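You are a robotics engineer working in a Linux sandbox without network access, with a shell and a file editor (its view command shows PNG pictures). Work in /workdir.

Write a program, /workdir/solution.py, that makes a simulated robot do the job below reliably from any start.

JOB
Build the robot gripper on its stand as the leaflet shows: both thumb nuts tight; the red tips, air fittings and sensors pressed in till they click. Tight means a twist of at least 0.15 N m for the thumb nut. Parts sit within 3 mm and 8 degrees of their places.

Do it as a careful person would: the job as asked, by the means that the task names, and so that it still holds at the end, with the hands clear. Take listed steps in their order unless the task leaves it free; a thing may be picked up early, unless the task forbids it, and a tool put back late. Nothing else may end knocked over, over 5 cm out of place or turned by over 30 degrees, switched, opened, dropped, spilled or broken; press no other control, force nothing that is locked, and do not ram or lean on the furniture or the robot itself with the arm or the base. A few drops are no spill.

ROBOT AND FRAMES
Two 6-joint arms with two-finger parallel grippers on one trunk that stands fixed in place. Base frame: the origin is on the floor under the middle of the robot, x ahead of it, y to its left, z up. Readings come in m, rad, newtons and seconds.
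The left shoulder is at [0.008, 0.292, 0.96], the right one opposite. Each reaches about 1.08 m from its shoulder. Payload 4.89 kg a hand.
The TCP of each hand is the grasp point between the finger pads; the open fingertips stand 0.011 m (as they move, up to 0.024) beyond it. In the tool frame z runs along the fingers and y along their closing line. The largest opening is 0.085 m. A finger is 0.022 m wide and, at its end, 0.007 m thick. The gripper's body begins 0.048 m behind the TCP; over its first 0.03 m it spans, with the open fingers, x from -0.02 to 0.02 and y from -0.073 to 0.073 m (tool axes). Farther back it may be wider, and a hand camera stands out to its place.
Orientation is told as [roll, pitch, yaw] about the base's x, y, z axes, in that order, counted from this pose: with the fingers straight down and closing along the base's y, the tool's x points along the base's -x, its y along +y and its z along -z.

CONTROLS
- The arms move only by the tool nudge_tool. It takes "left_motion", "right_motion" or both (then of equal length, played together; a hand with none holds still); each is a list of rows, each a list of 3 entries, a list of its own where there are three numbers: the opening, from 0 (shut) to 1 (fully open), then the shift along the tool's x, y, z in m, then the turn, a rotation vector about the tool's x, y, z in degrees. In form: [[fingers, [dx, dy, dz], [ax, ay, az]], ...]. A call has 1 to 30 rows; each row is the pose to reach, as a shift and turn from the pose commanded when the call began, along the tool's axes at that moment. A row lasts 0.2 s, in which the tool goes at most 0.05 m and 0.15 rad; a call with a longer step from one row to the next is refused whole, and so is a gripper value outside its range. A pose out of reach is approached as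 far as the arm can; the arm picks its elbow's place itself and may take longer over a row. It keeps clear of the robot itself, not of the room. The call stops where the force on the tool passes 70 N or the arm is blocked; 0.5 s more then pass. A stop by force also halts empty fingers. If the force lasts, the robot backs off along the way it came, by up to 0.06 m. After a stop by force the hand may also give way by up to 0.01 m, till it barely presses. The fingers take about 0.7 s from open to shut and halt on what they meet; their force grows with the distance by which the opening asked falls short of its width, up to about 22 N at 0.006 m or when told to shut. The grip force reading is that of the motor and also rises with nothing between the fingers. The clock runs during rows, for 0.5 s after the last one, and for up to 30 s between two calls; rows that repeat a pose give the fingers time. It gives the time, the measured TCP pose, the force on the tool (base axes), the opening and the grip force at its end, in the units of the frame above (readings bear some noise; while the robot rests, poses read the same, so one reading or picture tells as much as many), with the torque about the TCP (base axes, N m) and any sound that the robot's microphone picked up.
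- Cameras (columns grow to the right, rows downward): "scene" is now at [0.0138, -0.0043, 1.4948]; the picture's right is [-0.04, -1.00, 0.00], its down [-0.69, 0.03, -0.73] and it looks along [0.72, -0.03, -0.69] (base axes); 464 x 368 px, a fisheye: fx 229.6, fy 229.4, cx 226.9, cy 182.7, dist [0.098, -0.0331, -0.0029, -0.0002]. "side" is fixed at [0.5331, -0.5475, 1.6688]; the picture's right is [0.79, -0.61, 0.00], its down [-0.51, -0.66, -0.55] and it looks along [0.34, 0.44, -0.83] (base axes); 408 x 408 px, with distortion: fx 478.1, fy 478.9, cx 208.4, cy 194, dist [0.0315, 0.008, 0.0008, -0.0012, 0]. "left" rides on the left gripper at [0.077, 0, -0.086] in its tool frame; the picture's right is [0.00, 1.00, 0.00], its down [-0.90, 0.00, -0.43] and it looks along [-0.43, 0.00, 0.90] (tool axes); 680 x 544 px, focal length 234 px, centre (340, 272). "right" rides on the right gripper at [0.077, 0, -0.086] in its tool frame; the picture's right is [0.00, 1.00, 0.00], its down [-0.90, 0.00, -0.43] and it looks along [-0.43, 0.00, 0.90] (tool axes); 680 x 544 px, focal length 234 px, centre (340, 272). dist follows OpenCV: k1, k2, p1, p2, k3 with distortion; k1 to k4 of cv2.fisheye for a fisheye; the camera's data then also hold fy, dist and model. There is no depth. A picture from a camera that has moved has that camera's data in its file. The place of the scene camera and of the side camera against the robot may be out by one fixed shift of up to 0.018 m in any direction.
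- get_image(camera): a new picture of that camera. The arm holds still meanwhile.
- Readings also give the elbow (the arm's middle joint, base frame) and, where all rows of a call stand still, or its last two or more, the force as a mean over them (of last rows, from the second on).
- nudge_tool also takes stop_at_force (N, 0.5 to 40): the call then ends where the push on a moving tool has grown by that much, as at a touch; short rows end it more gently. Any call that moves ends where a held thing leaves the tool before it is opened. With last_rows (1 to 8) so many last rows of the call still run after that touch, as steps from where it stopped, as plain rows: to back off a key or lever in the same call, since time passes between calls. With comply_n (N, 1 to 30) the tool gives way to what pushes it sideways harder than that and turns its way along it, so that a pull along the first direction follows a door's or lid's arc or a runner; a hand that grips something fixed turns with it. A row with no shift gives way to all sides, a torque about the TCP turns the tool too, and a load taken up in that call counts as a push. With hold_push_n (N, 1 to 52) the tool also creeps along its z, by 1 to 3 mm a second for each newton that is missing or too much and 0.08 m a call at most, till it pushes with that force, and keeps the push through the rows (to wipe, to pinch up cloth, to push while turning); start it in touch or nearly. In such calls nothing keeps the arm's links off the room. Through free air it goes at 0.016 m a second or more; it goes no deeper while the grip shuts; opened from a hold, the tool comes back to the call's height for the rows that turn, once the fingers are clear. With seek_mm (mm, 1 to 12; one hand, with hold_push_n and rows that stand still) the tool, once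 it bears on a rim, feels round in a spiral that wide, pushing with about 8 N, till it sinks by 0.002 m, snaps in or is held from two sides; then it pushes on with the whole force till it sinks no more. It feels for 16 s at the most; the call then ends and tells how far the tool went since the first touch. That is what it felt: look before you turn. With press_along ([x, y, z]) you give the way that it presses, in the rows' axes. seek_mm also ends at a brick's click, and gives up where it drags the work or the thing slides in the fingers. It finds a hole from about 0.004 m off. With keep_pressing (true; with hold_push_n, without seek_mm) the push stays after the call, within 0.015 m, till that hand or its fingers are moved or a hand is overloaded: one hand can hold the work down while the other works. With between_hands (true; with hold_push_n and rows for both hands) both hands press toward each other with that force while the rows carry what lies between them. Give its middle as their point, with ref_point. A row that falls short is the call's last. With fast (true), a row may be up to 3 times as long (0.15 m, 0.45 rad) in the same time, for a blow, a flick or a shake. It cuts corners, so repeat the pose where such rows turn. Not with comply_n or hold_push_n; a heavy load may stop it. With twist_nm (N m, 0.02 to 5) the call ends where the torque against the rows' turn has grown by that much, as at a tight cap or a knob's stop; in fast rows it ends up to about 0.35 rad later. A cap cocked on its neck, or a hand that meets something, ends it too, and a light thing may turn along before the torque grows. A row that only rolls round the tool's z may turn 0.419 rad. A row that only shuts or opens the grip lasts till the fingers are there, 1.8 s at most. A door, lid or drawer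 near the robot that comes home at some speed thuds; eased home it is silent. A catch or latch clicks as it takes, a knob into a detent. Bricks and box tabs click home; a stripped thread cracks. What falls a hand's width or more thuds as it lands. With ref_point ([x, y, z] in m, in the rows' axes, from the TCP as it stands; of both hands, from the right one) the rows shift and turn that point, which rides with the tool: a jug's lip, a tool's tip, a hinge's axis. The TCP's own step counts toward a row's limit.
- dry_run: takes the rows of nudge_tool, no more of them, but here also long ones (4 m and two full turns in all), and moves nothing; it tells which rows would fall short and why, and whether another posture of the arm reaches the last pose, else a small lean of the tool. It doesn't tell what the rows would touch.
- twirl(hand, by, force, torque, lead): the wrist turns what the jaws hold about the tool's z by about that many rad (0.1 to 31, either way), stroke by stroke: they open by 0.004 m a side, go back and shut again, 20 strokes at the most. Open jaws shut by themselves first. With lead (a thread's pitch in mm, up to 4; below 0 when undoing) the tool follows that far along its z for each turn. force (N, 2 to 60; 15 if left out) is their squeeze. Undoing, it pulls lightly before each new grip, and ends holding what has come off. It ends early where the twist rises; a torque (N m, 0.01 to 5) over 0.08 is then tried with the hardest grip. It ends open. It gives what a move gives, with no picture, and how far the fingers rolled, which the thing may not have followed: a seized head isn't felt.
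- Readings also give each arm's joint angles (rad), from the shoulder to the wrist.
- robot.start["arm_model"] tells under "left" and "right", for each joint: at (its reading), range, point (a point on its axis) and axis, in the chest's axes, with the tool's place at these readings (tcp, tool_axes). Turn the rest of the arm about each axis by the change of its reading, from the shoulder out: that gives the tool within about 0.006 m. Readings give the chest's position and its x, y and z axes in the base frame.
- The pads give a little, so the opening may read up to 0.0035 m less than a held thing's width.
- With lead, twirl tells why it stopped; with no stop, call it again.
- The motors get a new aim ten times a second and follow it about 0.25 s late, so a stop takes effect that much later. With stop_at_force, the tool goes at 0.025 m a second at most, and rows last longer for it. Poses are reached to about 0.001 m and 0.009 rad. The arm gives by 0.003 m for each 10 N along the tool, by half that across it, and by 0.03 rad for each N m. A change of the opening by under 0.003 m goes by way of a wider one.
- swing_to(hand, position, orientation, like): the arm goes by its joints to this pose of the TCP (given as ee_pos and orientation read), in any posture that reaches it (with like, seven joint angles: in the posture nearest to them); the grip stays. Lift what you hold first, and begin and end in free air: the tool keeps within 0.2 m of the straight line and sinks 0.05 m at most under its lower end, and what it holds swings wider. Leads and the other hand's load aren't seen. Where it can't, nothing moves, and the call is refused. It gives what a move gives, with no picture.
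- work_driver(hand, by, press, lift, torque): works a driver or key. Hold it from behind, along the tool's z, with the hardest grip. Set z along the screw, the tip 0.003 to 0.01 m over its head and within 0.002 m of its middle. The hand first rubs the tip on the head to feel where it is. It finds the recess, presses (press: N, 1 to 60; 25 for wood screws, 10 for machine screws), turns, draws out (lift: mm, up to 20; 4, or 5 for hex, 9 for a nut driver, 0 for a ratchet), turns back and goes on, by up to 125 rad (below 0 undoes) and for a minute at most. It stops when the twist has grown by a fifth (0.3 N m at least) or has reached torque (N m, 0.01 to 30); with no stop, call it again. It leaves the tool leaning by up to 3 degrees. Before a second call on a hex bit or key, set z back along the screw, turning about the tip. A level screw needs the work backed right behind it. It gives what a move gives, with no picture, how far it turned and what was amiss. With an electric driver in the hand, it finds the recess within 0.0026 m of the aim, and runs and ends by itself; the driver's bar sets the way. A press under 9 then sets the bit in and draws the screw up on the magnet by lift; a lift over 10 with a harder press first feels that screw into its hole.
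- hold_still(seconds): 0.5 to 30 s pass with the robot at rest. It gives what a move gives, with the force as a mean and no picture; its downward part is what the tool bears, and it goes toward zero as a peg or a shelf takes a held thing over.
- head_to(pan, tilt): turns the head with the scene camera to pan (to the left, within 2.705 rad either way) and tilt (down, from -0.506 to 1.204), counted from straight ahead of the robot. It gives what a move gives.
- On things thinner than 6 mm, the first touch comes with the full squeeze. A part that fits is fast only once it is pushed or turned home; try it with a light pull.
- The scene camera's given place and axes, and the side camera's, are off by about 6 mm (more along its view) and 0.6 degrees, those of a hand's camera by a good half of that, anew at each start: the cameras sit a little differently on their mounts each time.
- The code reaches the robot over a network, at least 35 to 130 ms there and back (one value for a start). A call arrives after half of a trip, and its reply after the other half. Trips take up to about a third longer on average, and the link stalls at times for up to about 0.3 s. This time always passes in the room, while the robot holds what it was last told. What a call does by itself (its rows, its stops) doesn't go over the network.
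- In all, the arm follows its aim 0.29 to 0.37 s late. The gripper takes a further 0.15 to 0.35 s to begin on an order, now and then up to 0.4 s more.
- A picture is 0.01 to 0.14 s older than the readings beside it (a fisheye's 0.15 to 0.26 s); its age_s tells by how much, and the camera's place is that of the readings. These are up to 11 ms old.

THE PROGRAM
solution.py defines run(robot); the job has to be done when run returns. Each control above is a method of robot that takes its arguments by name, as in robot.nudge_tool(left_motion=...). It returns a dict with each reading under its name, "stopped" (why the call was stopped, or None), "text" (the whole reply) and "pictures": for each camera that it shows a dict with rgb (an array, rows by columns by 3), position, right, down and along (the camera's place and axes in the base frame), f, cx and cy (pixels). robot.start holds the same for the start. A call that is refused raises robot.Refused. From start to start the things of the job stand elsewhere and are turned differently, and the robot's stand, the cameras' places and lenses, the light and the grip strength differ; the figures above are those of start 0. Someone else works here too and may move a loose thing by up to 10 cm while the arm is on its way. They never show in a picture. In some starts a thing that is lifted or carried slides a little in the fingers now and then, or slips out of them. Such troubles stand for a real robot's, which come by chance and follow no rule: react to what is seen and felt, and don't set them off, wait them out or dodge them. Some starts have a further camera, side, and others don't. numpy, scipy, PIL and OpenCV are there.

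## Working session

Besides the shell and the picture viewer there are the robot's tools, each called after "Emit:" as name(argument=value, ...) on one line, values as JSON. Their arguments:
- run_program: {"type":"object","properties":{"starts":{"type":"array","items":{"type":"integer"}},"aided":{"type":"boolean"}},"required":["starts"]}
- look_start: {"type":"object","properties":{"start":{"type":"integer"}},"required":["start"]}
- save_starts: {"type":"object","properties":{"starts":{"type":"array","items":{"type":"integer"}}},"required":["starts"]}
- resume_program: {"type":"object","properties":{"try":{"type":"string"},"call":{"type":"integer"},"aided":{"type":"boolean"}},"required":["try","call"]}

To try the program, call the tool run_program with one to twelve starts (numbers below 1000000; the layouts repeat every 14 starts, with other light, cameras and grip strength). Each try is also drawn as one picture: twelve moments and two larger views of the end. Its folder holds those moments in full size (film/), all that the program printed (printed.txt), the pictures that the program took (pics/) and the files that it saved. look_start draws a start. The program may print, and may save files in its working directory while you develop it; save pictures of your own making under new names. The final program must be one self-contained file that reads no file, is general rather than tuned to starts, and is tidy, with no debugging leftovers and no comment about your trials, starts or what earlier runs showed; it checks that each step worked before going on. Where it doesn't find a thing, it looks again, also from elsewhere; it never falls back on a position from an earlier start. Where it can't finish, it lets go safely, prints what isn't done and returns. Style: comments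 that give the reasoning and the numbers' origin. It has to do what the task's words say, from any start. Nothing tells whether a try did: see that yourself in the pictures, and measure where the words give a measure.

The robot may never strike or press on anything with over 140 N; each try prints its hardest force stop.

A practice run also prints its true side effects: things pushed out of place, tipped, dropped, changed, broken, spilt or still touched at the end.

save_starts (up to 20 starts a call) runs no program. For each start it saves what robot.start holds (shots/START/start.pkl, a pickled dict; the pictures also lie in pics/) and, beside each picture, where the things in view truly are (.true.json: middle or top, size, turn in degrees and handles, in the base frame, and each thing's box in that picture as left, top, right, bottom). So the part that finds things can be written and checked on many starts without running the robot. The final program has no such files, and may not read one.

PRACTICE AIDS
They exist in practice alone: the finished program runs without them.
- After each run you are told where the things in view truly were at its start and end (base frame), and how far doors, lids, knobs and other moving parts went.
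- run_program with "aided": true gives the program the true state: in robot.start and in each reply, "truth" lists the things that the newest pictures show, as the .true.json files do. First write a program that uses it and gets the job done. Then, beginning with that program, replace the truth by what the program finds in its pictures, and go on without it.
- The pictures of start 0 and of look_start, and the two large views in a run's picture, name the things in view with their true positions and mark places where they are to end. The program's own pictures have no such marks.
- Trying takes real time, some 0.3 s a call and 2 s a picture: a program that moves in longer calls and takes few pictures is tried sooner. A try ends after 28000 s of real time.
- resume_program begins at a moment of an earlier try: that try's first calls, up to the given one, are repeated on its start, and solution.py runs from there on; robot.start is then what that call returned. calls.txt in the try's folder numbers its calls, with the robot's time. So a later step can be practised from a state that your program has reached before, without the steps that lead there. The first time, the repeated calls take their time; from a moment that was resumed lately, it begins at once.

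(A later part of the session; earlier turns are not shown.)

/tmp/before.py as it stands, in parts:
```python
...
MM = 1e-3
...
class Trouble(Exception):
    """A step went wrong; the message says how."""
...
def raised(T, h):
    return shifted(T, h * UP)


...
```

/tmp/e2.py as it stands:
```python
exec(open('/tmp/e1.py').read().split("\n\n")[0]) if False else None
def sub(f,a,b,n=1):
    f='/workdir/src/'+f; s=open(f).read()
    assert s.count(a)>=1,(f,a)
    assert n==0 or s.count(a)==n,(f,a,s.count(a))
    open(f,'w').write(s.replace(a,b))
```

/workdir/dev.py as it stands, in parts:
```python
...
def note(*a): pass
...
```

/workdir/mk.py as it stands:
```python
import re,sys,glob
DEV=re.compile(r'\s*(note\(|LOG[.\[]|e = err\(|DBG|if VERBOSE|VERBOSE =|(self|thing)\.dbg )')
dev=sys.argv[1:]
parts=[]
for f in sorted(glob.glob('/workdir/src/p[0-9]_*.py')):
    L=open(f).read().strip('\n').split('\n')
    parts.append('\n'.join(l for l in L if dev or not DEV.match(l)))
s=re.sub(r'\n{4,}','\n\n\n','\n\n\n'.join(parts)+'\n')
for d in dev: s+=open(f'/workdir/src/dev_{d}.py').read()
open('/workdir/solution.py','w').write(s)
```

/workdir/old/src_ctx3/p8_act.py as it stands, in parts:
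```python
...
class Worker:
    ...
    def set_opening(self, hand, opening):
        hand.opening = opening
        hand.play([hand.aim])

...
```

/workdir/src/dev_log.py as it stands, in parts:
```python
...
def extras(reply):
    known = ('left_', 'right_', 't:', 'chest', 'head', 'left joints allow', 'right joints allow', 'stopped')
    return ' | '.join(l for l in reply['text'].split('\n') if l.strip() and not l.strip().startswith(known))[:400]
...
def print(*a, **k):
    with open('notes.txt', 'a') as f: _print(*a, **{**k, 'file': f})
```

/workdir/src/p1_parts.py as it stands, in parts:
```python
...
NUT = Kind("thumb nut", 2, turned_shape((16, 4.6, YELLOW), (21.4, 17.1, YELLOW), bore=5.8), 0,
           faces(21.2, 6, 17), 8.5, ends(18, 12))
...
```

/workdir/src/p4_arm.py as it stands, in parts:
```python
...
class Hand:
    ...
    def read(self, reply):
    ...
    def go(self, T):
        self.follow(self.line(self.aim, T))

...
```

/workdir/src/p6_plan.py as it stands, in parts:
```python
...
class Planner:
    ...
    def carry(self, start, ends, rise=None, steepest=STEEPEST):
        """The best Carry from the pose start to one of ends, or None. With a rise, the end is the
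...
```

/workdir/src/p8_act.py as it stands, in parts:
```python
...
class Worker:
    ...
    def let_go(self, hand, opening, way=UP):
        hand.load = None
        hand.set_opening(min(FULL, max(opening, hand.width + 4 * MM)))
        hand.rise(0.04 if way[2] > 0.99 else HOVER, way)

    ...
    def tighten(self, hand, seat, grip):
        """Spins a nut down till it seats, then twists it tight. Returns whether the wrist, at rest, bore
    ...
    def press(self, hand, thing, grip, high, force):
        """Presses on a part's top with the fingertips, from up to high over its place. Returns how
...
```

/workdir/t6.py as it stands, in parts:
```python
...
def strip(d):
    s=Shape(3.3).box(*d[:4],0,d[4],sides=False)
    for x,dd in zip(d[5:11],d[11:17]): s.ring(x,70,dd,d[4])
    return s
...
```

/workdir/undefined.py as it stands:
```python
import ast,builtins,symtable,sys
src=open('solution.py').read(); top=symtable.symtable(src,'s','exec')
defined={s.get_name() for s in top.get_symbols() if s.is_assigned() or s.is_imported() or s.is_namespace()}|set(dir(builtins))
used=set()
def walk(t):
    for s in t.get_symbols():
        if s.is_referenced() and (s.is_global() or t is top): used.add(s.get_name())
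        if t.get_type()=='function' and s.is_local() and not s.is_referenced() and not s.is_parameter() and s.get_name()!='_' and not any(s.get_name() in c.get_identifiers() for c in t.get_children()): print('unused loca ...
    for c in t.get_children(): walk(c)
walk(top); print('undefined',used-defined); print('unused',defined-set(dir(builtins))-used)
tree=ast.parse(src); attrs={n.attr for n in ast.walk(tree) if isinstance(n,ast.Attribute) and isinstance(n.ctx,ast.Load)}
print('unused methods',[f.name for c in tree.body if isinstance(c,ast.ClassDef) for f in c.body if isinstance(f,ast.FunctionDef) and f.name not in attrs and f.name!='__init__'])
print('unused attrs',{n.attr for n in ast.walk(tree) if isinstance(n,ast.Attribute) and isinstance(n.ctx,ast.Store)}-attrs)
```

```bash
cd /workdir; for s in 54 49 45; do echo == $s; grep " X " runs/025_start$s/notes.txt | cut -c1-220; done
```

```text
== 54
[204] X seated | the twist at the wrist rose to the t hand 7 tq 0.0 w 32.2 g 0.0 [] fingers rolled: 0.681 | strokes: 2
[208] X thr 0.08 | stopped in row 4: the to hand 29 tq -0.04 w 20.7 g 20.6 [] 
[212] X thr 0.1 | stopped in row 3: the to hand 33 tq -0.11 w 20.4 g 21.1 [] 
[216] X thr 0.12 | stopped in row 4: the to hand 30 tq -0.06 w 20.2 g 21.1 [] 
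[220] X thr 0.14 | stopped in row 7: the to hand 26 tq -0.1 w 20.5 g 21.2 [] 
[224] X thr 0.16 | stopped in row 9: the to hand 24 tq -0.07 w 20.4 g 20.6 [] 
[228] X thr 0.18 | stopped in row 11: the t hand 20 tq -0.07 w 20.6 g 20.3 [] 
[232] X thr 0.2 | stopped in row 13: the t hand 17 tq -0.06 w 20.7 g 21.3 [] 
[236] X thr 0.24 |  hand -8 tq 0.03 w 20.7 g 21.0 [] 
[240] X thr 0.28 |  hand -8 tq 0.06 w 21.2 g 20.9 [] 
[244] X speed 0.05 |  hand -40 tq 0.02 w 21.1 g 21.1 [] 
[248] X speed 0.1 |  hand -40 tq 0.05 w 21.4 g 20.6 [] 
[252] X speed 0.2 |  hand -46 tq 0.08 w 21.0 g 21.4 [] 
[256] X speed 0.4 |  hand -57 tq 0.18 w 21.4 g 21.2 [] 
[259] X twirl {'torque': 0.2} | the twist at the wrist rose to the t hand -22 tq -0.02 w 32.1 g 0.0 [] fingers rolled: 0.349 | strokes: 2
[262] X twirl {'torque': 0.3} |  hand -48 tq 0.01 w 33.2 g 0.1 [] fingers rolled: 3.997 | strokes: 3
[265] X twirl {'torque': 0.3, 'force': 60} |  hand -48 tq -0.01 w 31.9 g 0.0 [] fingers rolled: 3.997 | strokes: 3
[297] X seated | the twist at the wrist rose to the t hand 8 tq 0.02 w 31.8 g 0.0 [(0.84, 128.0)] fingers rolled: 0.681 | strokes: 2
[300] X twirl {'torque': 0.16} | the twist at the wrist rose to the t hand -13 tq 0.0 w 32.4 g 0.0 [(0.84, 115.0)] fingers rolled: 0.017 | strokes: 2
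[303] X twirl {'torque': 0.2} | the twist at the wrist rose to the t hand -14 tq 0.0 w 32.2 g 0.2 [(0.84, 109.0)] fingers rolled: 0.14 | strokes: 2
[306] X twirl {'torque': 0.25} | the twist at the wrist rose to the t hand -25 tq -0.03 w 32.4 g 0.1 [(0.84, 107.0)] fingers rolled: 3.299 | strokes: 4
[309] X twirl {'torque': 0.3} |  hand -47 tq 0.01 w 32.9 g 0.1 [(0.84, 105.0)] fingers rolled: 3.997 | strokes: 3
[313] X speed 0.05 |  hand -40 tq 0.06 w 20.8 g 20.7 [(0.84, 104.0)] 
[317] X undo 0.08 | stopped in row 3: the to hand 35 tq 0.18 w 21.0 g 20.8 [(0.84, 104.0)] 
[321] X undo 0.12 | stopped in row 8: the to hand 44 tq 0.14 w 20.2 g 20.3 [(0.84, 104.0)] 
[325] X undo 0.15 | stopped in row 9: the to hand 46 tq 0.08 w 20.7 g 21.2 [(0.84, 105.0)] 
[329] X undo 0.18 | stopped in row 11: the t hand 48 tq 0.06 w 20.8 g 20.3 [(0.84, 105.0)] 
[333] X undo 0.22 |  hand 77 tq -0.07 w 21.2 g 21.1 [(0.84, 133.0)] 
== 49
[214] X seated | the twist at the wrist rose to the t hand 6 tq 0.01 w 31.8 g 0.0 [] fingers rolled: 0.663 | strokes: 2
[218] X thr 0.08 | stopped in row 2: the t hand 34 tq -0.16 w 20.6 g 21.9 [] 
[222] X thr 0.1 | stopped in row 2: the t hand 34 tq -0.13 w 20.9 g 21.6 [] 
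[226] X thr 0.12 | stopped in row 2: the t hand 34 tq -0.13 w 20.4 g 21.6 [] 
[230] X thr 0.14 | stopped in row 3: the t hand 34 tq -0.12 w 20.6 g 22.2 [] 
[234] X thr 0.16 | stopped in row 3: the t hand 33 tq -0.09 w 20.4 g 21.1 [] 
[238] X thr 0.18 | stopped in row 5: the t hand 30 tq -0.08 w 20.9 g 21.9 [] 
[242] X thr 0.2 | stopped in row 6: the t hand 28 tq -0.05 w 20.9 g 21.4 [] 
[246] X thr 0.24 | stopped in row 10: the  hand 23 tq -0.07 w 20.9 g 22.0 [] 
[250] X thr 0.28 |  hand -8 tq 0.1 w 20.7 g 22.2 [] 
[254] X speed 0.05 |  hand -40 tq 0.13 w 20.9 g 22.0 [] 
[258] X speed 0.1 |  hand -40 tq 0.16 w 20.9 g 21.2 [] 
[262] X speed 0.2 |  hand -46 tq 0.23 w 21.7 g 21.8 [] 
[266] X speed 0.4 |  hand -57 tq 0.13 w 21.0 g 22.1 [] 
[269] X twirl {'torque': 0.2} | the twist at the wrist rose to the t hand -13 tq 0.01 w 32.2 g 0.1 [] fingers rolled: 0.157 | strokes: 2
[272] X twirl {'torque': 0.3} |  hand -48 tq 0.01 w 32.2 g 0.1 [] fingers rolled: 3.997 | strokes: 3
[275] X twirl {'torque': 0.3, 'force': 60} |  hand -48 tq 0.0 w 32.2 g 0.1 [] fingers rolled: 3.997 | strokes: 3
[310] X seated | the twist at the wrist rose to the t hand -73 tq 0.01 w 32.0 g 0.0 [(0.84, -110.0)] fingers rolled: 1.065 | strokes: 3
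[313] X twirl {'torque': 0.16} | the twist at the wrist rose to the t hand -16 tq 0.01 w 32.3 g 0.0 [(0.84, -126.0)] fingers rolled: 0.14 | strokes: 2
[316] X twirl {'torque': 0.2} | the twist at the wrist rose to the t hand -14 tq -0.02 w 32.2 g 0.0 [(0.84, -132.0)] fingers rolled: 0.14 | strokes: 2
[319] X twirl {'torque': 0.25} | the twist at the wrist rose to the t hand 30 tq -0.03 w 32.2 g 0.2 [(0.84, -135.0)] fingers rolled: 3.508 | strokes: 5
[322] X twirl {'torque': 0.3} | it turns too hard, or the strokes sl hand -31 tq -0.02 w 32.3 g 0.1 [(0.84, -137.0)] fingers rolled: 3.299 | strokes: 4
[326] X speed 0.05 |  hand -40 tq 0.05 w 21.1 g 22.1 [(0.84, -138.0)] 
[330] X undo 0.08 | stopped in row 5: the to hand 40 tq 0.19 w 20.8 g 21.9 [(0.84, -138.0)] 
[334] X undo 0.12 | stopped in row 6: the to hand 41 tq 0.12 w 20.1 g 21.7 [(0.84, -138.0)] 
[338] X undo 0.15 | stopped in row 7: the to hand 43 tq 0.13 w 20.5 g 22.5 [(0.84, -138.0)] 
[342] X undo 0.18 | stopped in row 9: the to hand 44 tq 0.09 w 21.0 g 21.8 [(0.84, -137.0)] 
[346] X undo 0.22 | stopped in row 10: the t hand 47 tq 0.04 w 20.9 g 22.2 [(0.84, -136.0)] 
== 45
[266] X seated | the twist at the wrist rose to the t hand 2 tq -0.03 w 31.5 g 0.1 [(0.84, 61.0)] fingers rolled: 0.698 | strokes: 2
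[270] X thr 0.08 | stopped in row 3: the to hand 33 tq -0.07 w 20.9 g 44.9 [(0.84, 61.0)] 
[274] X thr 0.1 | stopped in row 4: the to hand 31 tq -0.08 w 20.5 g 44.7 [(0.84, 58.0)] 
[278] X thr 0.12 | stopped in row 7: the to hand 26 tq -0.07 w 20.7 g 45.0 [(0.84, 54.0)] 
[282] X thr 0.14 | stopped in row 10: the t hand 23 tq -0.14 w 20.9 g 44.8 [(0.84, 52.0)] 
[286] X thr 0.16 | stopped in row 11: the t hand 21 tq -0.12 w 20.6 g 45.0 [(0.84, 49.0)] 
[290] X thr 0.18 | stopped in row 3: the to hand 32 tq -0.16 w 21.1 g 45.0 [(0.84, 47.0)] 
[294] X thr 0.2 | stopped in row 3: the to hand 32 tq -0.08 w 21.4 g 44.4 [(0.84, 45.0)] 
[298] X thr 0.24 | stopped in row 4: the to hand 31 tq -0.12 w 21.1 g 44.6 [(0.84, 41.0)] 
[302] X thr 0.28 | stopped in row 5: the to hand 30 tq -0.13 w 20.8 g 44.7 [(0.84, 35.0)] 
[306] X speed 0.05 |  hand -40 tq 0.31 w 20.7 g 44.1 [(0.84, 26.0)] 
[310] X speed 0.1 |  hand -40 tq 0.34 w 20.9 g 44.5 [(0.84, 25.0)] 
[314] X speed 0.2 |  hand -46 tq 0.21 w 21.3 g 44.4 [(0.84, 24.0)] 
[318] X speed 0.4 |  hand -57 tq 0.11 w 21.1 g 44.8 [(0.84, 23.0)] 
[321] X twirl {'torque': 0.2} | the twist at the wrist rose to the t hand -8 tq -0.01 w 31.6 g 0.0 [(0.84, 23.0)] fingers rolled: 0.017 | strokes: 2
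[324] X twirl {'torque': 0.3} | the twist at the wrist rose to the t hand -10 tq 0.0 w 31.6 g 0.0 [(0.84, 23.0)] fingers rolled: 0.157 | strokes: 2
[327] X twirl {'torque': 0.3, 'force': 60} | the twist at the wrist rose to the t hand -11 tq -0.01 w 31.6 g 0.0 [(0.84, 23.0)] fingers rolled: 0.157 | strokes: 2
[363] X seated | the twist at the wrist rose to the t hand 22 tq -0.02 w 32.0 g 0.2 [] fingers rolled: 0.506 | strokes: 2
[366] X twirl {'torque': 0.16} | the twist at the wrist rose to the t hand -14 tq 0.04 w 31.5 g 0.1 [] fingers rolled: 0.157 | strokes: 2
[369] X twirl {'torque': 0.2} | the twist at the wrist rose to the t hand -14 tq 0.0 w 31.5 g 0.0 [] fingers rolled: 0.017 | strokes: 2
[372] X twirl {'torque': 0.25} | the twist at the wrist rose to the t hand -19 tq -0.02 w 31.5 g 0.0 [] fingers rolled: 0.279 | strokes: 2
[375] X twirl {'torque': 0.3} | the twist at the wrist rose to the t hand -30 tq 0.01 w 31.5 g 0.0 [] fingers rolled: 0.349 | strokes: 2
[379] X speed 0.05 |  hand -40 tq 0.13 w 21.2 g 44.7 [] 
[383] X undo 0.08 | stopped in row 2: the to hand 34 tq 0.02 w 20.6 g 44.5 [] 
[387] X undo 0.12 | stopped in row 2: the to hand 35 tq 0.04 w 20.8 g 44.3 [] 
[391] X undo 0.15 | stopped in row 2: the to hand 34 tq 0.08 w 20.8 g 44.5 [] 
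[395] X undo 0.18 | stopped in row 2: the to hand 34 tq 0.09 w 20.6 g 45.1 [] 
[399] X undo 0.22 | stopped in row 3: the to hand 35 tq 0.12 w 20.9 g 44.5 [] 
```

```bash
cd /workdir; cat src/dev_nut.py; grep -n "def tighten" -A75 src/p8_act.py
```

```text
_steps = leaflet_steps
def leaflet_steps(): return [s for s in _steps() if s.kind in (ADAPTER, HOUSING, COVER, COLLAR, NUT, DOWEL)]
Worker.clear_stand = lambda self: None
NTH = [0]
def _exp_tighten(self, hand, seat, grip):
    def tool_at(turn, height): return raised(seat @ flat(0, 0, 0, turn) @ grip.pose, NUT.free - grip.corners[:, 2].min() + height)
    def show(*a):
        r = hand.reply; tr = self.cell.robot.r.get_image(camera=hand.side)['truth']
        note('X', *a, '|', (r['stopped'] or '')[:36], 'hand', round(err(tool_at(0, 0), hand.pose)[5]), 'tq', hand.torque[2], 'w', hand.width / MM, 'g', r[hand.side + '_grip_force'],
             [(t['centre'][2], t['yaw']) for t in tr if 'nut' in t['name'] and norm(np.array(t['centre'][:2]) - seat[:2, 3]) < .01], extras(r))
    def home(turn=.6):
        hand.set_opening(grip.width + 10 * MM); hand.go(tool_at(turn, 0)); hand.set_opening(0.0)
    def turn(step, n, **k): hand.play([tool_at(.6 - step * i, 0) for i in range(1, n + 1)], **k)
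    def spin_(step, n, **k): hand.play([hand.aim @ flat(0, 0, 0, step * i) for i in range(1, n + 1)], **k)
    def twirl(**k):
        hand.set_opening(grip.width + 10 * MM); hand.go(tool_at(0, 0)); hand.twirl(by=4, lead=1, **k); show('twirl', k)
    hand.load = None
    for _ in range(8):
        hand.set_opening(grip.width + 10 * MM); hand.go(tool_at(0, 2.5 * MM))
        if hand.twirl(by=31, torque=0.07, lead=1): break
    show('seated'); NTH[0] += 1
    if NTH[0] == 1:
        for thr in (.08, .1, .12, .14, .16, .18, .2, .24, .28):
            home(); turn(.025, 30, twist_nm=thr); show('thr', thr)
        for step, n in ((.05, 26), (.1, 13), (.2, 7), (.4, 4)):
            home(); spin_(step, n); show('speed', step)
        twirl(torque=.2); twirl(torque=.3); twirl(torque=.3, force=60)
    else:
        twirl(torque=.16); twirl(torque=.2); twirl(torque=.25); twirl(torque=.3)
        home(); spin_(.05, 26); show('speed', .05)
        for thr in (.08, .12, .15, .18, .22):
            home(); turn(-.025, 30, twist_nm=thr); show('undo', thr)
    return True
Worker.tighten = _exp_tighten
140:    def tighten(self, hand, seat, grip):
141-        """Spins a nut down till it seats, then twists it tight. Returns whether the wrist, at rest, bore
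142-        that twist. The hand creeps upward as it twirls, so each round begins at a set height."""
143-        def tool_at(turn, height):
144-            return raised(seat @ flat(0, 0, 0, turn) @ grip.pose, NUT.free - grip.corners[:, 2].min() + height)
145-
146-        hand.load = None
147-        for _ in range(8):
148-            hand.set_opening(grip.width + 10 * MM)
149-            hand.go(tool_at(0, 2.5 * MM))       # one call takes the nut down by about 3 mm
150-            stopped = hand.twirl(by=31, torque=0.07, lead=1)
151-            note("twirl", stopped, err(tool_at(0, 0), hand.pose), hand.width / MM, extras(hand.reply))
152-            if "shut on nothing" in (stopped or ""):
153-                return False
154-            if stopped:
155-                hand.set_opening(grip.width + 10 * MM)
156-                hand.go(tool_at(0.6, 0))
157-                hand.set_opening(0.0)
158-                # Short rows, since the arm stops a third of a second late.
159-                stopped = hand.play([tool_at(0.6 - 0.05 * i, 0) for i in range(1, 31)], twist_nm=TIGHT)
160-                note("twist", stopped, err(tool_at(0.6, 0), hand.pose), hand.width / MM, hand.force, hand.torque, extras(hand.reply))
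161-                for turn in (0.07, 0.03, 0.03):     # after a stop the wrist springs back; it is wound up again
162-                    hand.play([hand.aim @ flat(0, 0, 0, turn)] * 3)
163-                    note("static", hand.torque, hand.force)
164-                    if hand.torque[2] > TIGHT:
165-                        break
166-                if hand.torque[2] > ENOUGH:
167-                    return True
168-        return False
169-
170-    def press(self, hand, thing, grip, high, force):
171-        """Presses on a part's top with the fingertips, from up to high over its place. Returns how
172-        far over its place it then stands; that is below 0 if nothing was there."""
173-        opening = grip.width - 6 * MM if thing.kind in (HOUSING, COVER, COLLAR) else 0.0     # astride a pin or stud
174-        tool, balls = thing.pose @ grip.pose, gripper_balls(opening)
175-        tool = next(raised(tool, h + ROUNDING) for h in np.arange(0.06, -0.03, -0.25 * MM)
176-                    if gap(balls_at(raised(tool, h), balls), thing.solids()) < 0)
177-        hand.go(raised(tool, max(high + 15 * MM, hand.aim[2, 3] - tool[2, 3])))
178-        hand.set_opening(opening)
179-        hand.ease(raised(tool, high + 4 * MM), 3 * MM, 5)
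180-        if hand.ease(raised(tool, -5 * MM), MM, 5):
181-            hand.push(force, high, -UP)
182-        over = hand.pose[2, 3] - tool[2, 3]
183-        note("press", over / MM, hand.force, extras(hand.reply))
184-        hand.rise(0.04)
185-        return over
186-
187-    def insert(self, carry, step):
188-        """Mounts the part that the hand holds, and checks that it sits."""
189-        hand, thing, cell = carry.hand, carry.thing, self.cell
190-        cell.travel(hand, raised(carry.end, step.rise + APPROACH) @ inv(hand.hold))
191-        for _ in range(3):
192-            view, goal = self.check_hold(hand), carry.end
193-            if step.onto:       # the part it goes onto may have shifted
194-                base = copy.copy(step.onto.thing)
195-                base.refit([view, self.last_look], self.cover(hand, step.onto.thing), *PLAY[base.kind])
196-                note("base", *base.dbg, err(step.onto.goal(cell.stand), base.pose))
197-                goal = base.pose @ inv(step.onto.thing.pose) @ goal
198-            short, clicked = self.enter(hand, step, goal)
199-            if short < step.rise - 3 * MM - (THREAD if step.kind is NUT else 0):
200-                break
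201-            hand.go(raised(goal, step.rise + APPROACH) @ inv(hand.hold))
202-        else:
203-            raise Trouble(f"the {thing.kind.name} would not go into its place")
204-        if step.onto:       # feeling for the hole can drag the rack by 3.4 mm; it is slid back to the middle
205-            along, middle = cell.stand[:3, 0], (cell.stand @ step.ideal)[:3, 3]
206-            back = (middle - thing.pose[:3, 3]) @ along
207-            if abs(back) > MM:
208-                hand.play([hand.pose] + [shifted(hand.pose, back * along)] * 2)
209-                note("recentre", back / MM, (middle - thing.pose[:3, 3]) @ along / MM, hand.force)
210-            goal = shifted(goal, (middle - goal[:3, 3]) @ along * along)
211-        if step.kind is not NUT:
212-            self.let_go(hand, carry.place.opening)
213-        self.finish(carry, step, goal, short, clicked if step.clicks else short < 1.5 * MM)
214-
215-    def finish(self, carry, step, goal, short, felt_home):
```

```bash
cd /workdir; sed -n 1,139p src/p8_act.py; sed -n 215,300p src/p8_act.py
```

```text
# ---------------------------------------------------------------- handling parts

LIFT = 28 * MM          # a part is carried at least this high: over the flat things, wherever they are
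APPROACH = 12 * MM      # a part is brought in this far over its first touch
THREAD = 6.1 * MM       # a nut drops onto its stud till this far from tight; the pitch is 1 mm
ENOUGH = 0.175          # N m: the job's 0.15, and twice the noise of a reading
TIGHT = 0.21            # N m to aim for; the pads slide at 0.25 to 0.35
ROUNDING = 1.2 * MM     # a part's top lies about so far over its drawn edges
# How far a mounted part may sit from its place: shifts (mm) and turns (degrees) in its own axes.
# A rack can slide in the housing, and a finger leans on its rack.
PLAY = {RACK: ((2, 0.3, 0.3), (0.3, 0.3, 0.3)), FINGER: ((1.2, 0.7, 0.7), (3, 2, 1.5)), TIP: ((1, 1, 1), (2, 2, 2))}
NO_PLAY = (0.5, 0.5, 0.5), (0.5, 0.5, 0.5)


class Worker:
    """Does the steps, checks each, and makes good what goes wrong."""

    def __init__(self, cell, steps):
        self.cell, self.steps = cell, steps
        self.last_look = None       # the newest picture of the gripper being built

    def cover(self, hand, thing):
        """What can hide a part from a hand's camera."""
        return np.concatenate([self.cell.solids(but=thing)[2:], hand.finger_solids()]
                              + ([hand.load.solids()] if hand.load and hand.load is not thing else []))

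    def hover(self, hand, stance):
        """A pose over a stance, and an opening, with which the camera sees past the fingers."""
        solids, (_, tool, opening, way) = self.cell.solids(hand), stance
        for wide, height in itertools.product((FULL, opening + 0.025, opening), (HOVER, HOVER + 0.025, HOVER + 0.05)):
            T, wide = shifted(tool, height * way), min(wide, FULL)
            if hand.slack(T) > SLACK / 2 and hand.clearance(T, solids, swept_balls(opening, wide)) > 8 * MM:
                return T, wide
        return shifted(tool, HOVER * way), opening

    def pick(self, carry):
        hand, grip, thing, (_, planned, opening, way) = carry.hand, carry.grip, carry.thing, carry.pick
        thing.pose = carry.start
        above, hand.opening = self.hover(hand, carry.pick)
        self.cell.travel(hand, above)
        view = hand.view()
        there = not thing.sure or thing.confirm([view], self.cover(hand, thing)) > 0.35
        note("hover", view.n, *thing.dbg)
        if not there:
            raise Trouble(f"the {thing.kind.name} is no longer where it was")
        tool = thing.pose @ grip.pose
        hand.set_opening(opening)
        hand.go(shifted(above, (tool - planned)[:3, 3] - 10 * MM * way) @ frame((inv(planned) @ tool)[:3, :3]))
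        if hand.ease(tool, 5 * MM, 6):
            raise Trouble(f"the fingers met something on the way to the {thing.kind.name}")
        e = err(tool, hand.pose)
        hand.home_in(tool)
        hand.set_opening(max(0, grip.width - 10 * MM) * thing.sure)     # well past the 6 mm that give the full squeeze
        note("shut", hand.width / MM, e[:3], err(tool, hand.pose), hand.force, hand.reply[hand.side + "_grip_force"])
        if not (-4 * MM < hand.width - grip.width < 3 * MM if thing.sure else hand.width > 4 * MM):
            if hand.width < hand.opening + 1.5 * MM:
                self.cell.ghosts += [thing.middle()] * (not thing.sure)
            hand.set_opening(opening)
            raise Trouble(f"the fingers didn't get the {thing.kind.name}")
        # The pads centre the part and square it; only along them does it stay where it stood.
        off = inv(hand.pose) @ tool
        hand.load, hand.hold = thing, twist([off[0, 3], 0, off[2, 3], 0, unspin(off)[1], 0]) @ inv(grip.pose)
        if thing.sure:
            hand.go(shifted(hand.aim, LIFT / way[2] * way))
        elif hand.ease(shifted(hand.aim, HOVER * way), 5 * MM, 15):
            hand.load = None
            hand.set_opening(opening)
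            raise Trouble(f"the {thing.kind.name} is caught")

    def check_hold(self, hand):
        """Looks whether the load has slid down in the fingers. One picture tells that to about 1 mm;
        a swivel it tells only for the big parts."""
        thing, view, cover = hand.load, hand.view(), hand.finger_solids()
        pivot = flat(*hand.pose[:3, 3])

        def pose_of(x):
            return pivot @ frame(spin(x[3] * hand.pose[:3, 1]), x[:3]) @ inv(pivot) @ hand.pose @ hand.hold

        spread = [0.4 * MM, 0.4 * MM, MM, 0.05 if thing.kind.size > 0.1 else 1e-5]
        held = tip_depth(hand.width) - apply(hand.hold, thing.kind.shape.corners)[:, 2].min()
        x, match = max((fit(thing.kind.shape, pose_of, [0, 0, -slide, 0], spread, [view], (3, 2, 2), cover)
                        for slide in np.arange(0, max(MM, held), 3 * MM)), key=lambda f: f[1] + 5 * f[0][2])
        note("hold", view.n, match, x[:3] / MM, x[3] / DEG, hand.width / MM)
        LOG.setdefault('held', []).append((view.n, thing.kind.name, hand.hold))
        if match > 0.45 and (x[2] < -2 * MM or abs(x[3]) > 1.5 * DEG):
            thing.pose = pose_of(x)
            hand.hold = inv(hand.pose) @ thing.pose
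        return view

    def let_go(self, hand, opening, way=UP):
        hand.load = None
        hand.set_opening(min(FULL, max(opening, hand.width + 4 * MM)))
        hand.rise(0.04 if way[2] > 0.99 else HOVER, way)

    def set_down(self, hand, pose, stance, doubtful):
        """Lowers the load onto the table till it touches. In doubt, looks how it has come to lie."""
        thing = hand.load
        self.cell.travel(hand, raised(pose, LIFT) @ inv(hand.hold))
        self.check_hold(hand)
        if not hand.ease(raised(pose, 4 * MM) @ inv(hand.hold), 3 * MM, 5):
            hand.ease(raised(pose, (-3 if thing.sure else -8) * MM) @ inv(hand.hold), MM, 4)
        note("set", err(pose, thing.pose))
        thing.pose = frame(pose[:3, :3], np.r_[thing.pose[:2, 3], pose[2, 3]])
        self.let_go(hand, stance.opening, stance.way)
        if doubtful:
            self.cell.lose(thing, thing.middle())
            self.cell.search(thing.kind)
            note("relook", [(t.kind.name, (t.middle() / MM).round(), t.pose[2, :3].round(2), round(float(t.match), 2)) for t in self.cell.things[-1:]])

    def enter(self, hand, step, goal):
        """Lowers the load into its place, feels for the hole if it meets the rim, and pushes it home.
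        Returns how far it has stopped short, and whether it clicked."""
        axis, heard = goal[:3, 2], ""

        def tool_at(height):
            return shifted(goal, height * axis) @ inv(hand.hold)

        def short():
            return (hand.load.pose - goal)[:3, 3] @ axis - (THREAD if step.kind is NUT else 0)

        inside = short() < step.rise / 2        # it has slid down in the fingers
        touched = not inside and hand.ease(tool_at(step.rise + 3 * MM), 3 * MM, 5)
        if not (touched or inside):
            hand.home_in(tool_at(step.rise + 3 * MM))
            note("near", err(goal, hand.load.pose))
            touched = hand.ease(tool_at(step.rise - 4 * MM), MM, 5)
        note("enter", touched, err(goal, hand.load.pose), hand.force)
        for force, seek in ((8, touched), (10, True)) + ((20, False), (30, False)) * step.clicks:
            if force == 10 and step.clicks and short() < step.rise / 2:
                continue
            hand.push(force, short(), -axis, **({"seek_mm": 3} if seek else {}))
            heard += hand.reply["text"]
            note("push", force, seek, (hand.reply['stopped'] or '')[:40], err(goal, hand.load.pose), hand.force, extras(hand.reply))
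            if "snap" in heard if step.clicks else short() < 1.5 * MM:
                break
            if force >= 10 and short() > step.rise - 3 * MM:
                break
        return short(), "snap" in heard

    def finish(self, carry, step, goal, short, felt_home):
        """Sees to it that a part which has entered its place sits there. Unless both the feel and a
        picture say so, the fingertips press it home and measure its height."""
        hand, thing = carry.hand, carry.thing
        thing.pose = goal
        if step.kind is NUT:
            tight, felt_home = self.tighten(hand, goal, carry.grip), False
            self.let_go(hand, carry.grip.width + 10 * MM)
            if not tight:
                raise Trouble("the thumb nut didn't get tight")
        above, hand.opening = self.hover(hand, carry.place._replace(tool=goal @ carry.grip.pose))
        hand.follow(hand.line(hand.aim, above) + [above] * 2)
        self.last_look = hand.view()
        LOG.setdefault('after', []).append((self.last_look.n, thing.kind.name, goal, True))
        seen = Thing(thing.kind, goal)
        there = seen.refit([self.last_look], self.cover(hand, thing), *PLAY.get(thing.kind, NO_PLAY))
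        note("after", self.last_look.n, *seen.dbg)
        force = 35 if step.clicks else 12
        over = 0 if felt_home and there else self.press(hand, thing, carry.grip, max(0, short), force)
        if abs(over) > (4 if felt_home and step.clicks else 2.5) * MM:
            raise Trouble(f"the {thing.kind.name} doesn't sit in its place")
        thing.pose = seen.pose if thing.kind in PLAY else goal
        thing.mounted, step.thing = True, thing

    def find_in_place(self, carry, step, views):
        """Whether a lost part is in its place, or part way into it; it then counts as found there."""
        thing, goal, cover = carry.thing, carry.end, self.cell.solids()[2:]
        tries = [Thing(thing.kind, raised(goal, height)) for height in np.arange(0, step.rise + MM, 4 * MM)]
        for guess in tries:
            guess.pose = shifted(guess.pose, scan(thing.kind.shape, functools.partial(shifted, guess.pose),
                                                  [MM] * 3, (4, 4, 1) if step.onto else (1, 1, 1), views, cover))
            guess.refit(views, cover, (1, 1, 2), (4, 4, 1), (3, 2, 2))
        best = max(tries, key=lambda t: t.match)
        note("in place?", best.match, err(goal, best.pose))
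        if best.match > 0.5 and not self.cell.is_ghost(best):
            thing.pose, thing.sure = best.pose, False
            self.cell.things.append(thing)
        return thing in self.cell.things

    def recover(self, carry, step):
        """After a mishap: puts what is still held on the table, or else looks what has become of the part."""
        hand, thing, cell = carry.hand, carry.thing, self.cell
        for pose, stance in [(carry.end, carry.place)] * (not carry.final) + [(carry.start, carry.pick)]:
            with contextlib.suppress(Trouble):
                if hand.load:
                    return self.set_down(hand, pose, stance, True)
        if hand.load:
            raise Trouble(f"the {thing.kind.name} could not be put back")
        near = hand.pose[:3, 3]
        hand.rise(max(0.02, TABLE_Z + 0.11 - near[2]))
        if thing in cell.things:
            cell.lose(thing, near)
        views = cell.look_round(near)
        if carry.final and thing.kind in cell.missing() and norm((near - carry.place.tool[:3, 3])[:2]) < 0.04 \
                and self.find_in_place(carry, step, views):
            high = thing.pose[2, 3] - carry.end[2, 3]
            if step.pressed < 2:        # if pressing doesn't seat it, it is taken out again
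                step.pressed += 1
                hand.opening = carry.place.opening
                try:
                    cell.travel(hand, raised(carry.place.tool, high + 0.045))
                    self.finish(carry, step, carry.end, high, False)
                except Trouble as trouble:
                    print("Trying again:", trouble)
                    return self.recover(carry, step)
        cell.search(thing.kind, views)
        note("found", [(t.kind.name, (t.middle() / MM).round(), t.pose[2, :3].round(2), round(t.match, 2)) for t in cell.things[-1:]])

    def next_parts(self, step):
        """The parts that could serve a step. One that lies askew goes first: it may be in the way."""
        if not self.cell.loose(step.kind):
            self.cell.search(step.kind)
        things = self.cell.loose(step.kind)
        return [t for t in things if not t.sure] or things

    def carries(self, step, things):
        """What could be done next for a step, the most direct first."""
        cell, goal = self.cell, step.goal(self.cell.stand)
        things = sorted(things, key=lambda t: norm(t.middle() - goal[:3, 3]))
        for thing in things:
            if thing.sure:
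                yield Planner(cell, thing).next_carry(goal, step.rise + APPROACH, step.steepest)
        for thing in things:
            yield Planner(cell, thing, awkward=True).into_the_open()
        pairs = itertools.product(things, cell.things)      # a neighbour may be in the way
        for thing, other in sorted(pairs, key=lambda p: norm(p[0].middle() - p[1].middle())):
```

```bash
cd /workdir; cat src/p9_run.py; grep -h "twirl" runs/025_start49/calls.txt | tail -8 | cut -c1-260; grep -n "def twirl" -A16 src/p4_arm.py
```

```text
def run(robot):
    cell, steps = Cell(robot), leaflet_steps()
    worker = Worker(cell, steps)
    try:
        cell.survey()
        worker.clear_stand()
        for step in steps:
            worker.mount(step)
    except Exception as trouble:        # whatever ends the work, the hands are to let go safely
        print("Stopped:", trouble)
        note(traceback.format_exc())
    worker.withdraw()
    undone = [step.kind.name for step in steps if not step.thing]
    print("Not mounted: " + ", ".join(undone) if undone else "The gripper is built.")
291 758.3 s twirl
321 871.4 s twirl
324 942.3 s twirl
327 963.5 s twirl
331 979.7 s twirl
335 995.4 s twirl
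339 1034.9 s twirl
343 1068.4 s twirl
216:    def twirl(self, **options):
217-        """One call of twirl, which ends with open fingers. Returns why it was stopped, or None."""
218-        self.load = None
219-        self.read(self.robot.twirl(hand=self.side, **options))
220-        self.resync(self.pose, 2 * MM, 0.4 * DEG)
221-        self.opening = self.width
222-        return self.reply["stopped"]
223-
224-    def view(self):
225-        return View(self.lens, self.pose, self.robot.get_image(camera=self.side)["pictures"][self.side]["rgb"])
226-
227-
```

```bash
cd /workdir; sed -n 300,400p src/p8_act.py; python3 - <<'E'
import re,glob
# distribution of grip force at 'shut'
import collections
d={}
for f in sorted(glob.glob('runs/0[12]*_start*/notes.txt')):
    v=[float(l.split()[-1]) for l in open(f) if ' shut ' in l and re.match(r'.*[\d.]+$',l.strip())]
    if v:
        import numpy as np
        d[int(f.split('start')[1].split('/')[0])]=round(float(np.median(v)),1)
print(sorted(d.items(), key=lambda x:x[1]))
E
grep -h "twirl" runs/0{20,21,22,23}_start*/notes.txt | sed 's/^\[[0-9]*\] //' | cut -c1-120 | sed 's/\[.*//' | sort | uniq -c | sort -rn | head
```

```text
        for thing, other in sorted(pairs, key=lambda p: norm(p[0].middle() - p[1].middle())):
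            if other is not thing and other.kind in KINDS and not other.mounted \
                    and norm(thing.middle() - other.middle()) < 0.06 + (thing.kind.size + other.kind.size) / 2:
                yield Planner(cell, other, awkward=True).into_the_open()
        for thing in things:
            carry = Planner(cell, thing, askew=True).into_the_open()
            thing.sure &= not carry
            yield carry

    def attempt(self, carry, step=None):
        note("==", carry.thing.kind.name, carry.hand.side, carry.final, carry.cost, carry.grip.family, carry.grip.corners[:, 2].min() / MM)
        try:
            self.pick(carry)
            if carry.final:
                self.insert(carry, step)
            else:
                self.set_down(carry.hand, carry.end, carry.place, carry.doubtful)
        except Trouble as trouble:
            note("TROUBLE", str(trouble), carry.hand.pose[:3, 3] / MM)
            print("Trying again:", trouble)
            self.cell.failed_picks.append(carry.pick.tool)
            self.recover(carry, step)

    def clear_stand(self):
        """Moves parts away from the stand that the growing gripper would make hard to take."""
        cell = self.cell
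        for kind in KINDS:
            before = itertools.takewhile(lambda s: s.kind is not kind, self.steps)
            coming = [Thing(s.kind, s.goal(cell.stand)) for s in before]
            for thing in cell.loose(kind):
                if thing in cell.things and norm((thing.middle() - cell.stand[:3, 3])[:2]) < 0.15:
                    later = next(Planner(cell, thing, coming).ferries(thing.pose, kind.rests[:1]), None)
                    if not later or later.cost > 1.5:
                        now = next(Planner(cell, thing).ferries(thing.pose, kind.rests[:1]), None)
                        if now and (not later or later.cost > now.cost + 0.7):
                            self.attempt(now)

    def mount(self, step):
        cell, name, relooks = self.cell, step.kind.name, 0
        for _ in range(20):
            things = self.next_parts(step)
            if not things:
                raise Trouble(f"a {name} was not found")
            carry = next(filter(None, self.carries(step, things)), None)
            if carry:
                self.attempt(carry, step)
            elif relooks == 4:
                raise Trouble(f"the {name} lies where neither hand can take it")
            else:       # perhaps they were misread
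                relooks += 1
                note("NO CARRY", [(t.middle() / MM, t.pose[2, :3]) for t in things])
                for thing in things:
                    cell.ghosts += [thing.middle()] * (not thing.sure)
                    cell.lose(thing, thing.middle())
            if step.thing:
                return
        raise Trouble(f"the {name} could not be mounted")

    def withdraw(self):
        """Lowers what is still held till it rests on something, lets go, and takes the hands away."""
        for hand in self.cell.hands:
            with contextlib.suppress(Trouble):
                if hand.load:
                    hand.ease(raised(hand.aim, TABLE_Z - hand.aim[2, 3]), 3 * MM, 4)
                    self.let_go(hand, FULL)
        for hand in self.cell.hands:
            with contextlib.suppress(Trouble):
                if self.cell.stand is not None:
                    self.cell.park(hand)


[(54, 19.4), (32, 19.9), (0, 20.2), (23, 20.3), (49, 20.8), (29, 21.3), (17, 22.9), (40, 24.1), (24, 24.2), (7, 24.8), (41, 24.8), (51, 24.9), (4, 25.4), (34, 26.9), (12, 27.6), (44, 27.6), (25, 27.8), (21, 29.2), (31, 29.2), (42, 29.8), (1, 30.0), (35, 30.1), (52, 30.2), (3, 31.5), (43, 31.8), (20, 31.9), (46, 32.3), (47, 32.6), (19, 32.7), (26, 33.5), (27, 33.5), (10, 33.8), (48, 33.8), (16, 34.3), (22, 34.6), (28, 36.2), (36, 36.7), (18, 36.9), (5, 37.4), (15, 38.0), (37, 38.2), (39, 38.4), (30, 39.2), (6, 39.5), (45, 41.0)]
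    133 twirl the twist at the wrist rose to the torque asked for 
    124 twirl None 
```

```bash
cd /workdir; cp -r src old/src_ctx9; python3 - <<'E'
s=open('src/p8_act.py').read()
i=s.index('    def tighten(self'); j=s.index('    def press(self')
s=s[:i]+'''    def tighten(self, hand, seat, grip):
        """Spins a nut down till it seats, twists it tight, and tries the twist with a fresh grip."""
        def twirl(height, by, torque):
            # The hand creeps upward as it twirls, so each call begins at a set height.
            hand.set_opening(grip.width + 10 * MM)
            hand.go(raised(seat @ grip.pose, NUT.free - grip.corners[:, 2].min() + height))
            stopped = hand.twirl(by=by, torque=torque, lead=1) or ""
            note("twirl", torque, stopped, hand.width / MM, extras(hand.reply))
            return stopped

        hand.load, seated = None, False
        for _ in range(8):
            stopped = twirl(2.5 * MM, 31, SEATED)       # one call takes the nut down by about 3 mm
            if "shut on nothing" in stopped:
                break
            if stopped:
                seated = True
                twirl(0, 4, TIGHT)
                if "rose" in twirl(0, 4, ENOUGH):
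                    return self.let_go(hand, grip.width + 10 * MM)
        self.let_go(hand, grip.width + 10 * MM)
        if seated:
            raise Hopeless("the thumb nut is screwed down, but the fingers can't twist it tight")
        raise Trouble("the thumb nut didn't take on its thread")

'''+s[j:]
a='''            tight, felt_home = self.tighten(hand, goal, carry.grip), False
            self.let_go(hand, carry.grip.width + 10 * MM)
            if not tight:
                raise Trouble("the thumb nut didn't get tight")
'''
b='''            self.tighten(hand, goal, carry.grip)
            felt_home = False
'''
assert a in s; s=s.replace(a,b)
a='''ENOUGH = 0.175          # N m: the job's 0.15, and twice the noise of a reading
TIGHT = 0.21            # N m to aim for; the pads slide at 0.25 to 0.35
'''
b='''SEATED = 0.07           # N m: under 0.08, twirl keeps to its light grip
TIGHT = 0.21            # N m to aim for: the pads of a weak grip slide at little more
ENOUGH = 0.17           # N m that a nut has to bear: the job's 0.15, and the noise of a reading
'''
assert a in s; s=s.replace(a,b)
open('src/p8_act.py','w').write(s)
E
grep -n "class Trouble" -B3 -A12 src/p*.py; grep -n "raise Trouble" src/p[0-7]*.py
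```

```text
src/p0_geo.py-29-DOWN = np.diag([-1.0, 1.0, -1.0])   # the tool's axes at orientation [0, 0, 0]
src/p0_geo.py-30-
src/p0_geo.py-31-
src/p0_geo.py:32:class Trouble(Exception):
src/p0_geo.py-33-    """A step went wrong; the message says how."""
src/p0_geo.py-34-
src/p0_geo.py-35-
src/p0_geo.py-36-class NoWay(Trouble):
src/p0_geo.py-37-    """No clear way to a pose is known; nothing has moved."""
src/p0_geo.py-38-
src/p0_geo.py-39-
src/p0_geo.py-40-# ---------------------------------------------------------------- poses (4 x 4, metres)
src/p0_geo.py-41-
src/p0_geo.py-42-def spin(w):
src/p0_geo.py-43-    return cv2.Rodrigues(np.asarray(w, float))[0]
src/p0_geo.py-44-
src/p4_arm.py:173:            raise Trouble(f"the {name} slipped out of the fingers")
src/p4_arm.py:187:                raise Trouble(f"the {self.side} arm {stopped or 'fell short of its aim'}")
src/p5_cell.py:156:        raise Trouble("the stand was not found")
src/p5_cell.py:186:        raise Trouble(f"the {hand.side} camera could not be calibrated on the stand")
```

```bash
cd /workdir; python3 - <<'E'
exec(open('/tmp/e2.py').read())
sub('p0_geo.py','''    """No clear way to a pose is known; nothing has moved."""
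''','''    """No clear way to a pose is known; nothing has moved."""


class Hopeless(Exception):
    """A step went wrong in a way that trying again won't mend."""
''')
E
grep -n "Trouble(f\"the {name}\|raise Trouble(f\"a {name}" src/p8_act.py; ./build.sh; python3 undefined.py | head; wc solution.py; cat src/dev_cap.py; cat build.sh
```

```text
336:                raise Trouble(f"a {name} was not found")
341:                raise Trouble(f"the {name} lies where neither hand can take it")
350:        raise Trouble(f"the {name} could not be mounted")
2159 solution.py
unused local edges d
unused local tilts hinge
unused local misfit Ty
unused local recentre_stand steps
unused local recentre_stand counts
unused local best_views above
unused local identify lift
unused local strange_edges pose
unused local rate soft
unused local detect seen
  2159  15397 115446 solution.py
T0, CAP = time.time(), 70 * 60
class TimeUp(Exception): pass
def _getattr(s, k):
    f = getattr(s.r, k)
    def g(**kw):
        if time.time() - T0 > CAP: raise TimeUp()
        LOG['calls'] += 1
        r = f(**kw)
        if k == 'get_image' and r.get('truth'): LOG.setdefault('truth', {})[len(LOG['views'])] = r['truth']
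        return r
    return g
Counted.__getattr__ = _getattr
_recover = Worker.recover
def _logged_recover(self, carry, step):
    key = 1000 + LOG['calls']; snapshot(self.cell, self.steps, key); note('recover state', key, 'view', len(LOG['views']))
    _recover(self, carry, step)
    snapshot(self.cell, self.steps, 1000 + LOG['calls']); note('recovered state', 1000 + LOG['calls'], 'view', len(LOG['views']), 'cpu', time.process_time())
Worker.recover = _logged_recover
#!/bin/bash
cd /workdir && python3 mk.py "$@" && python3 -m py_compile solution.py && wc -l solution.py
```

```bash
cd /workdir; sed -i 's/70 \* 60/95 * 60/' src/dev_cap.py; ./build.sh log cap
```

```text
2270 solution.py
```

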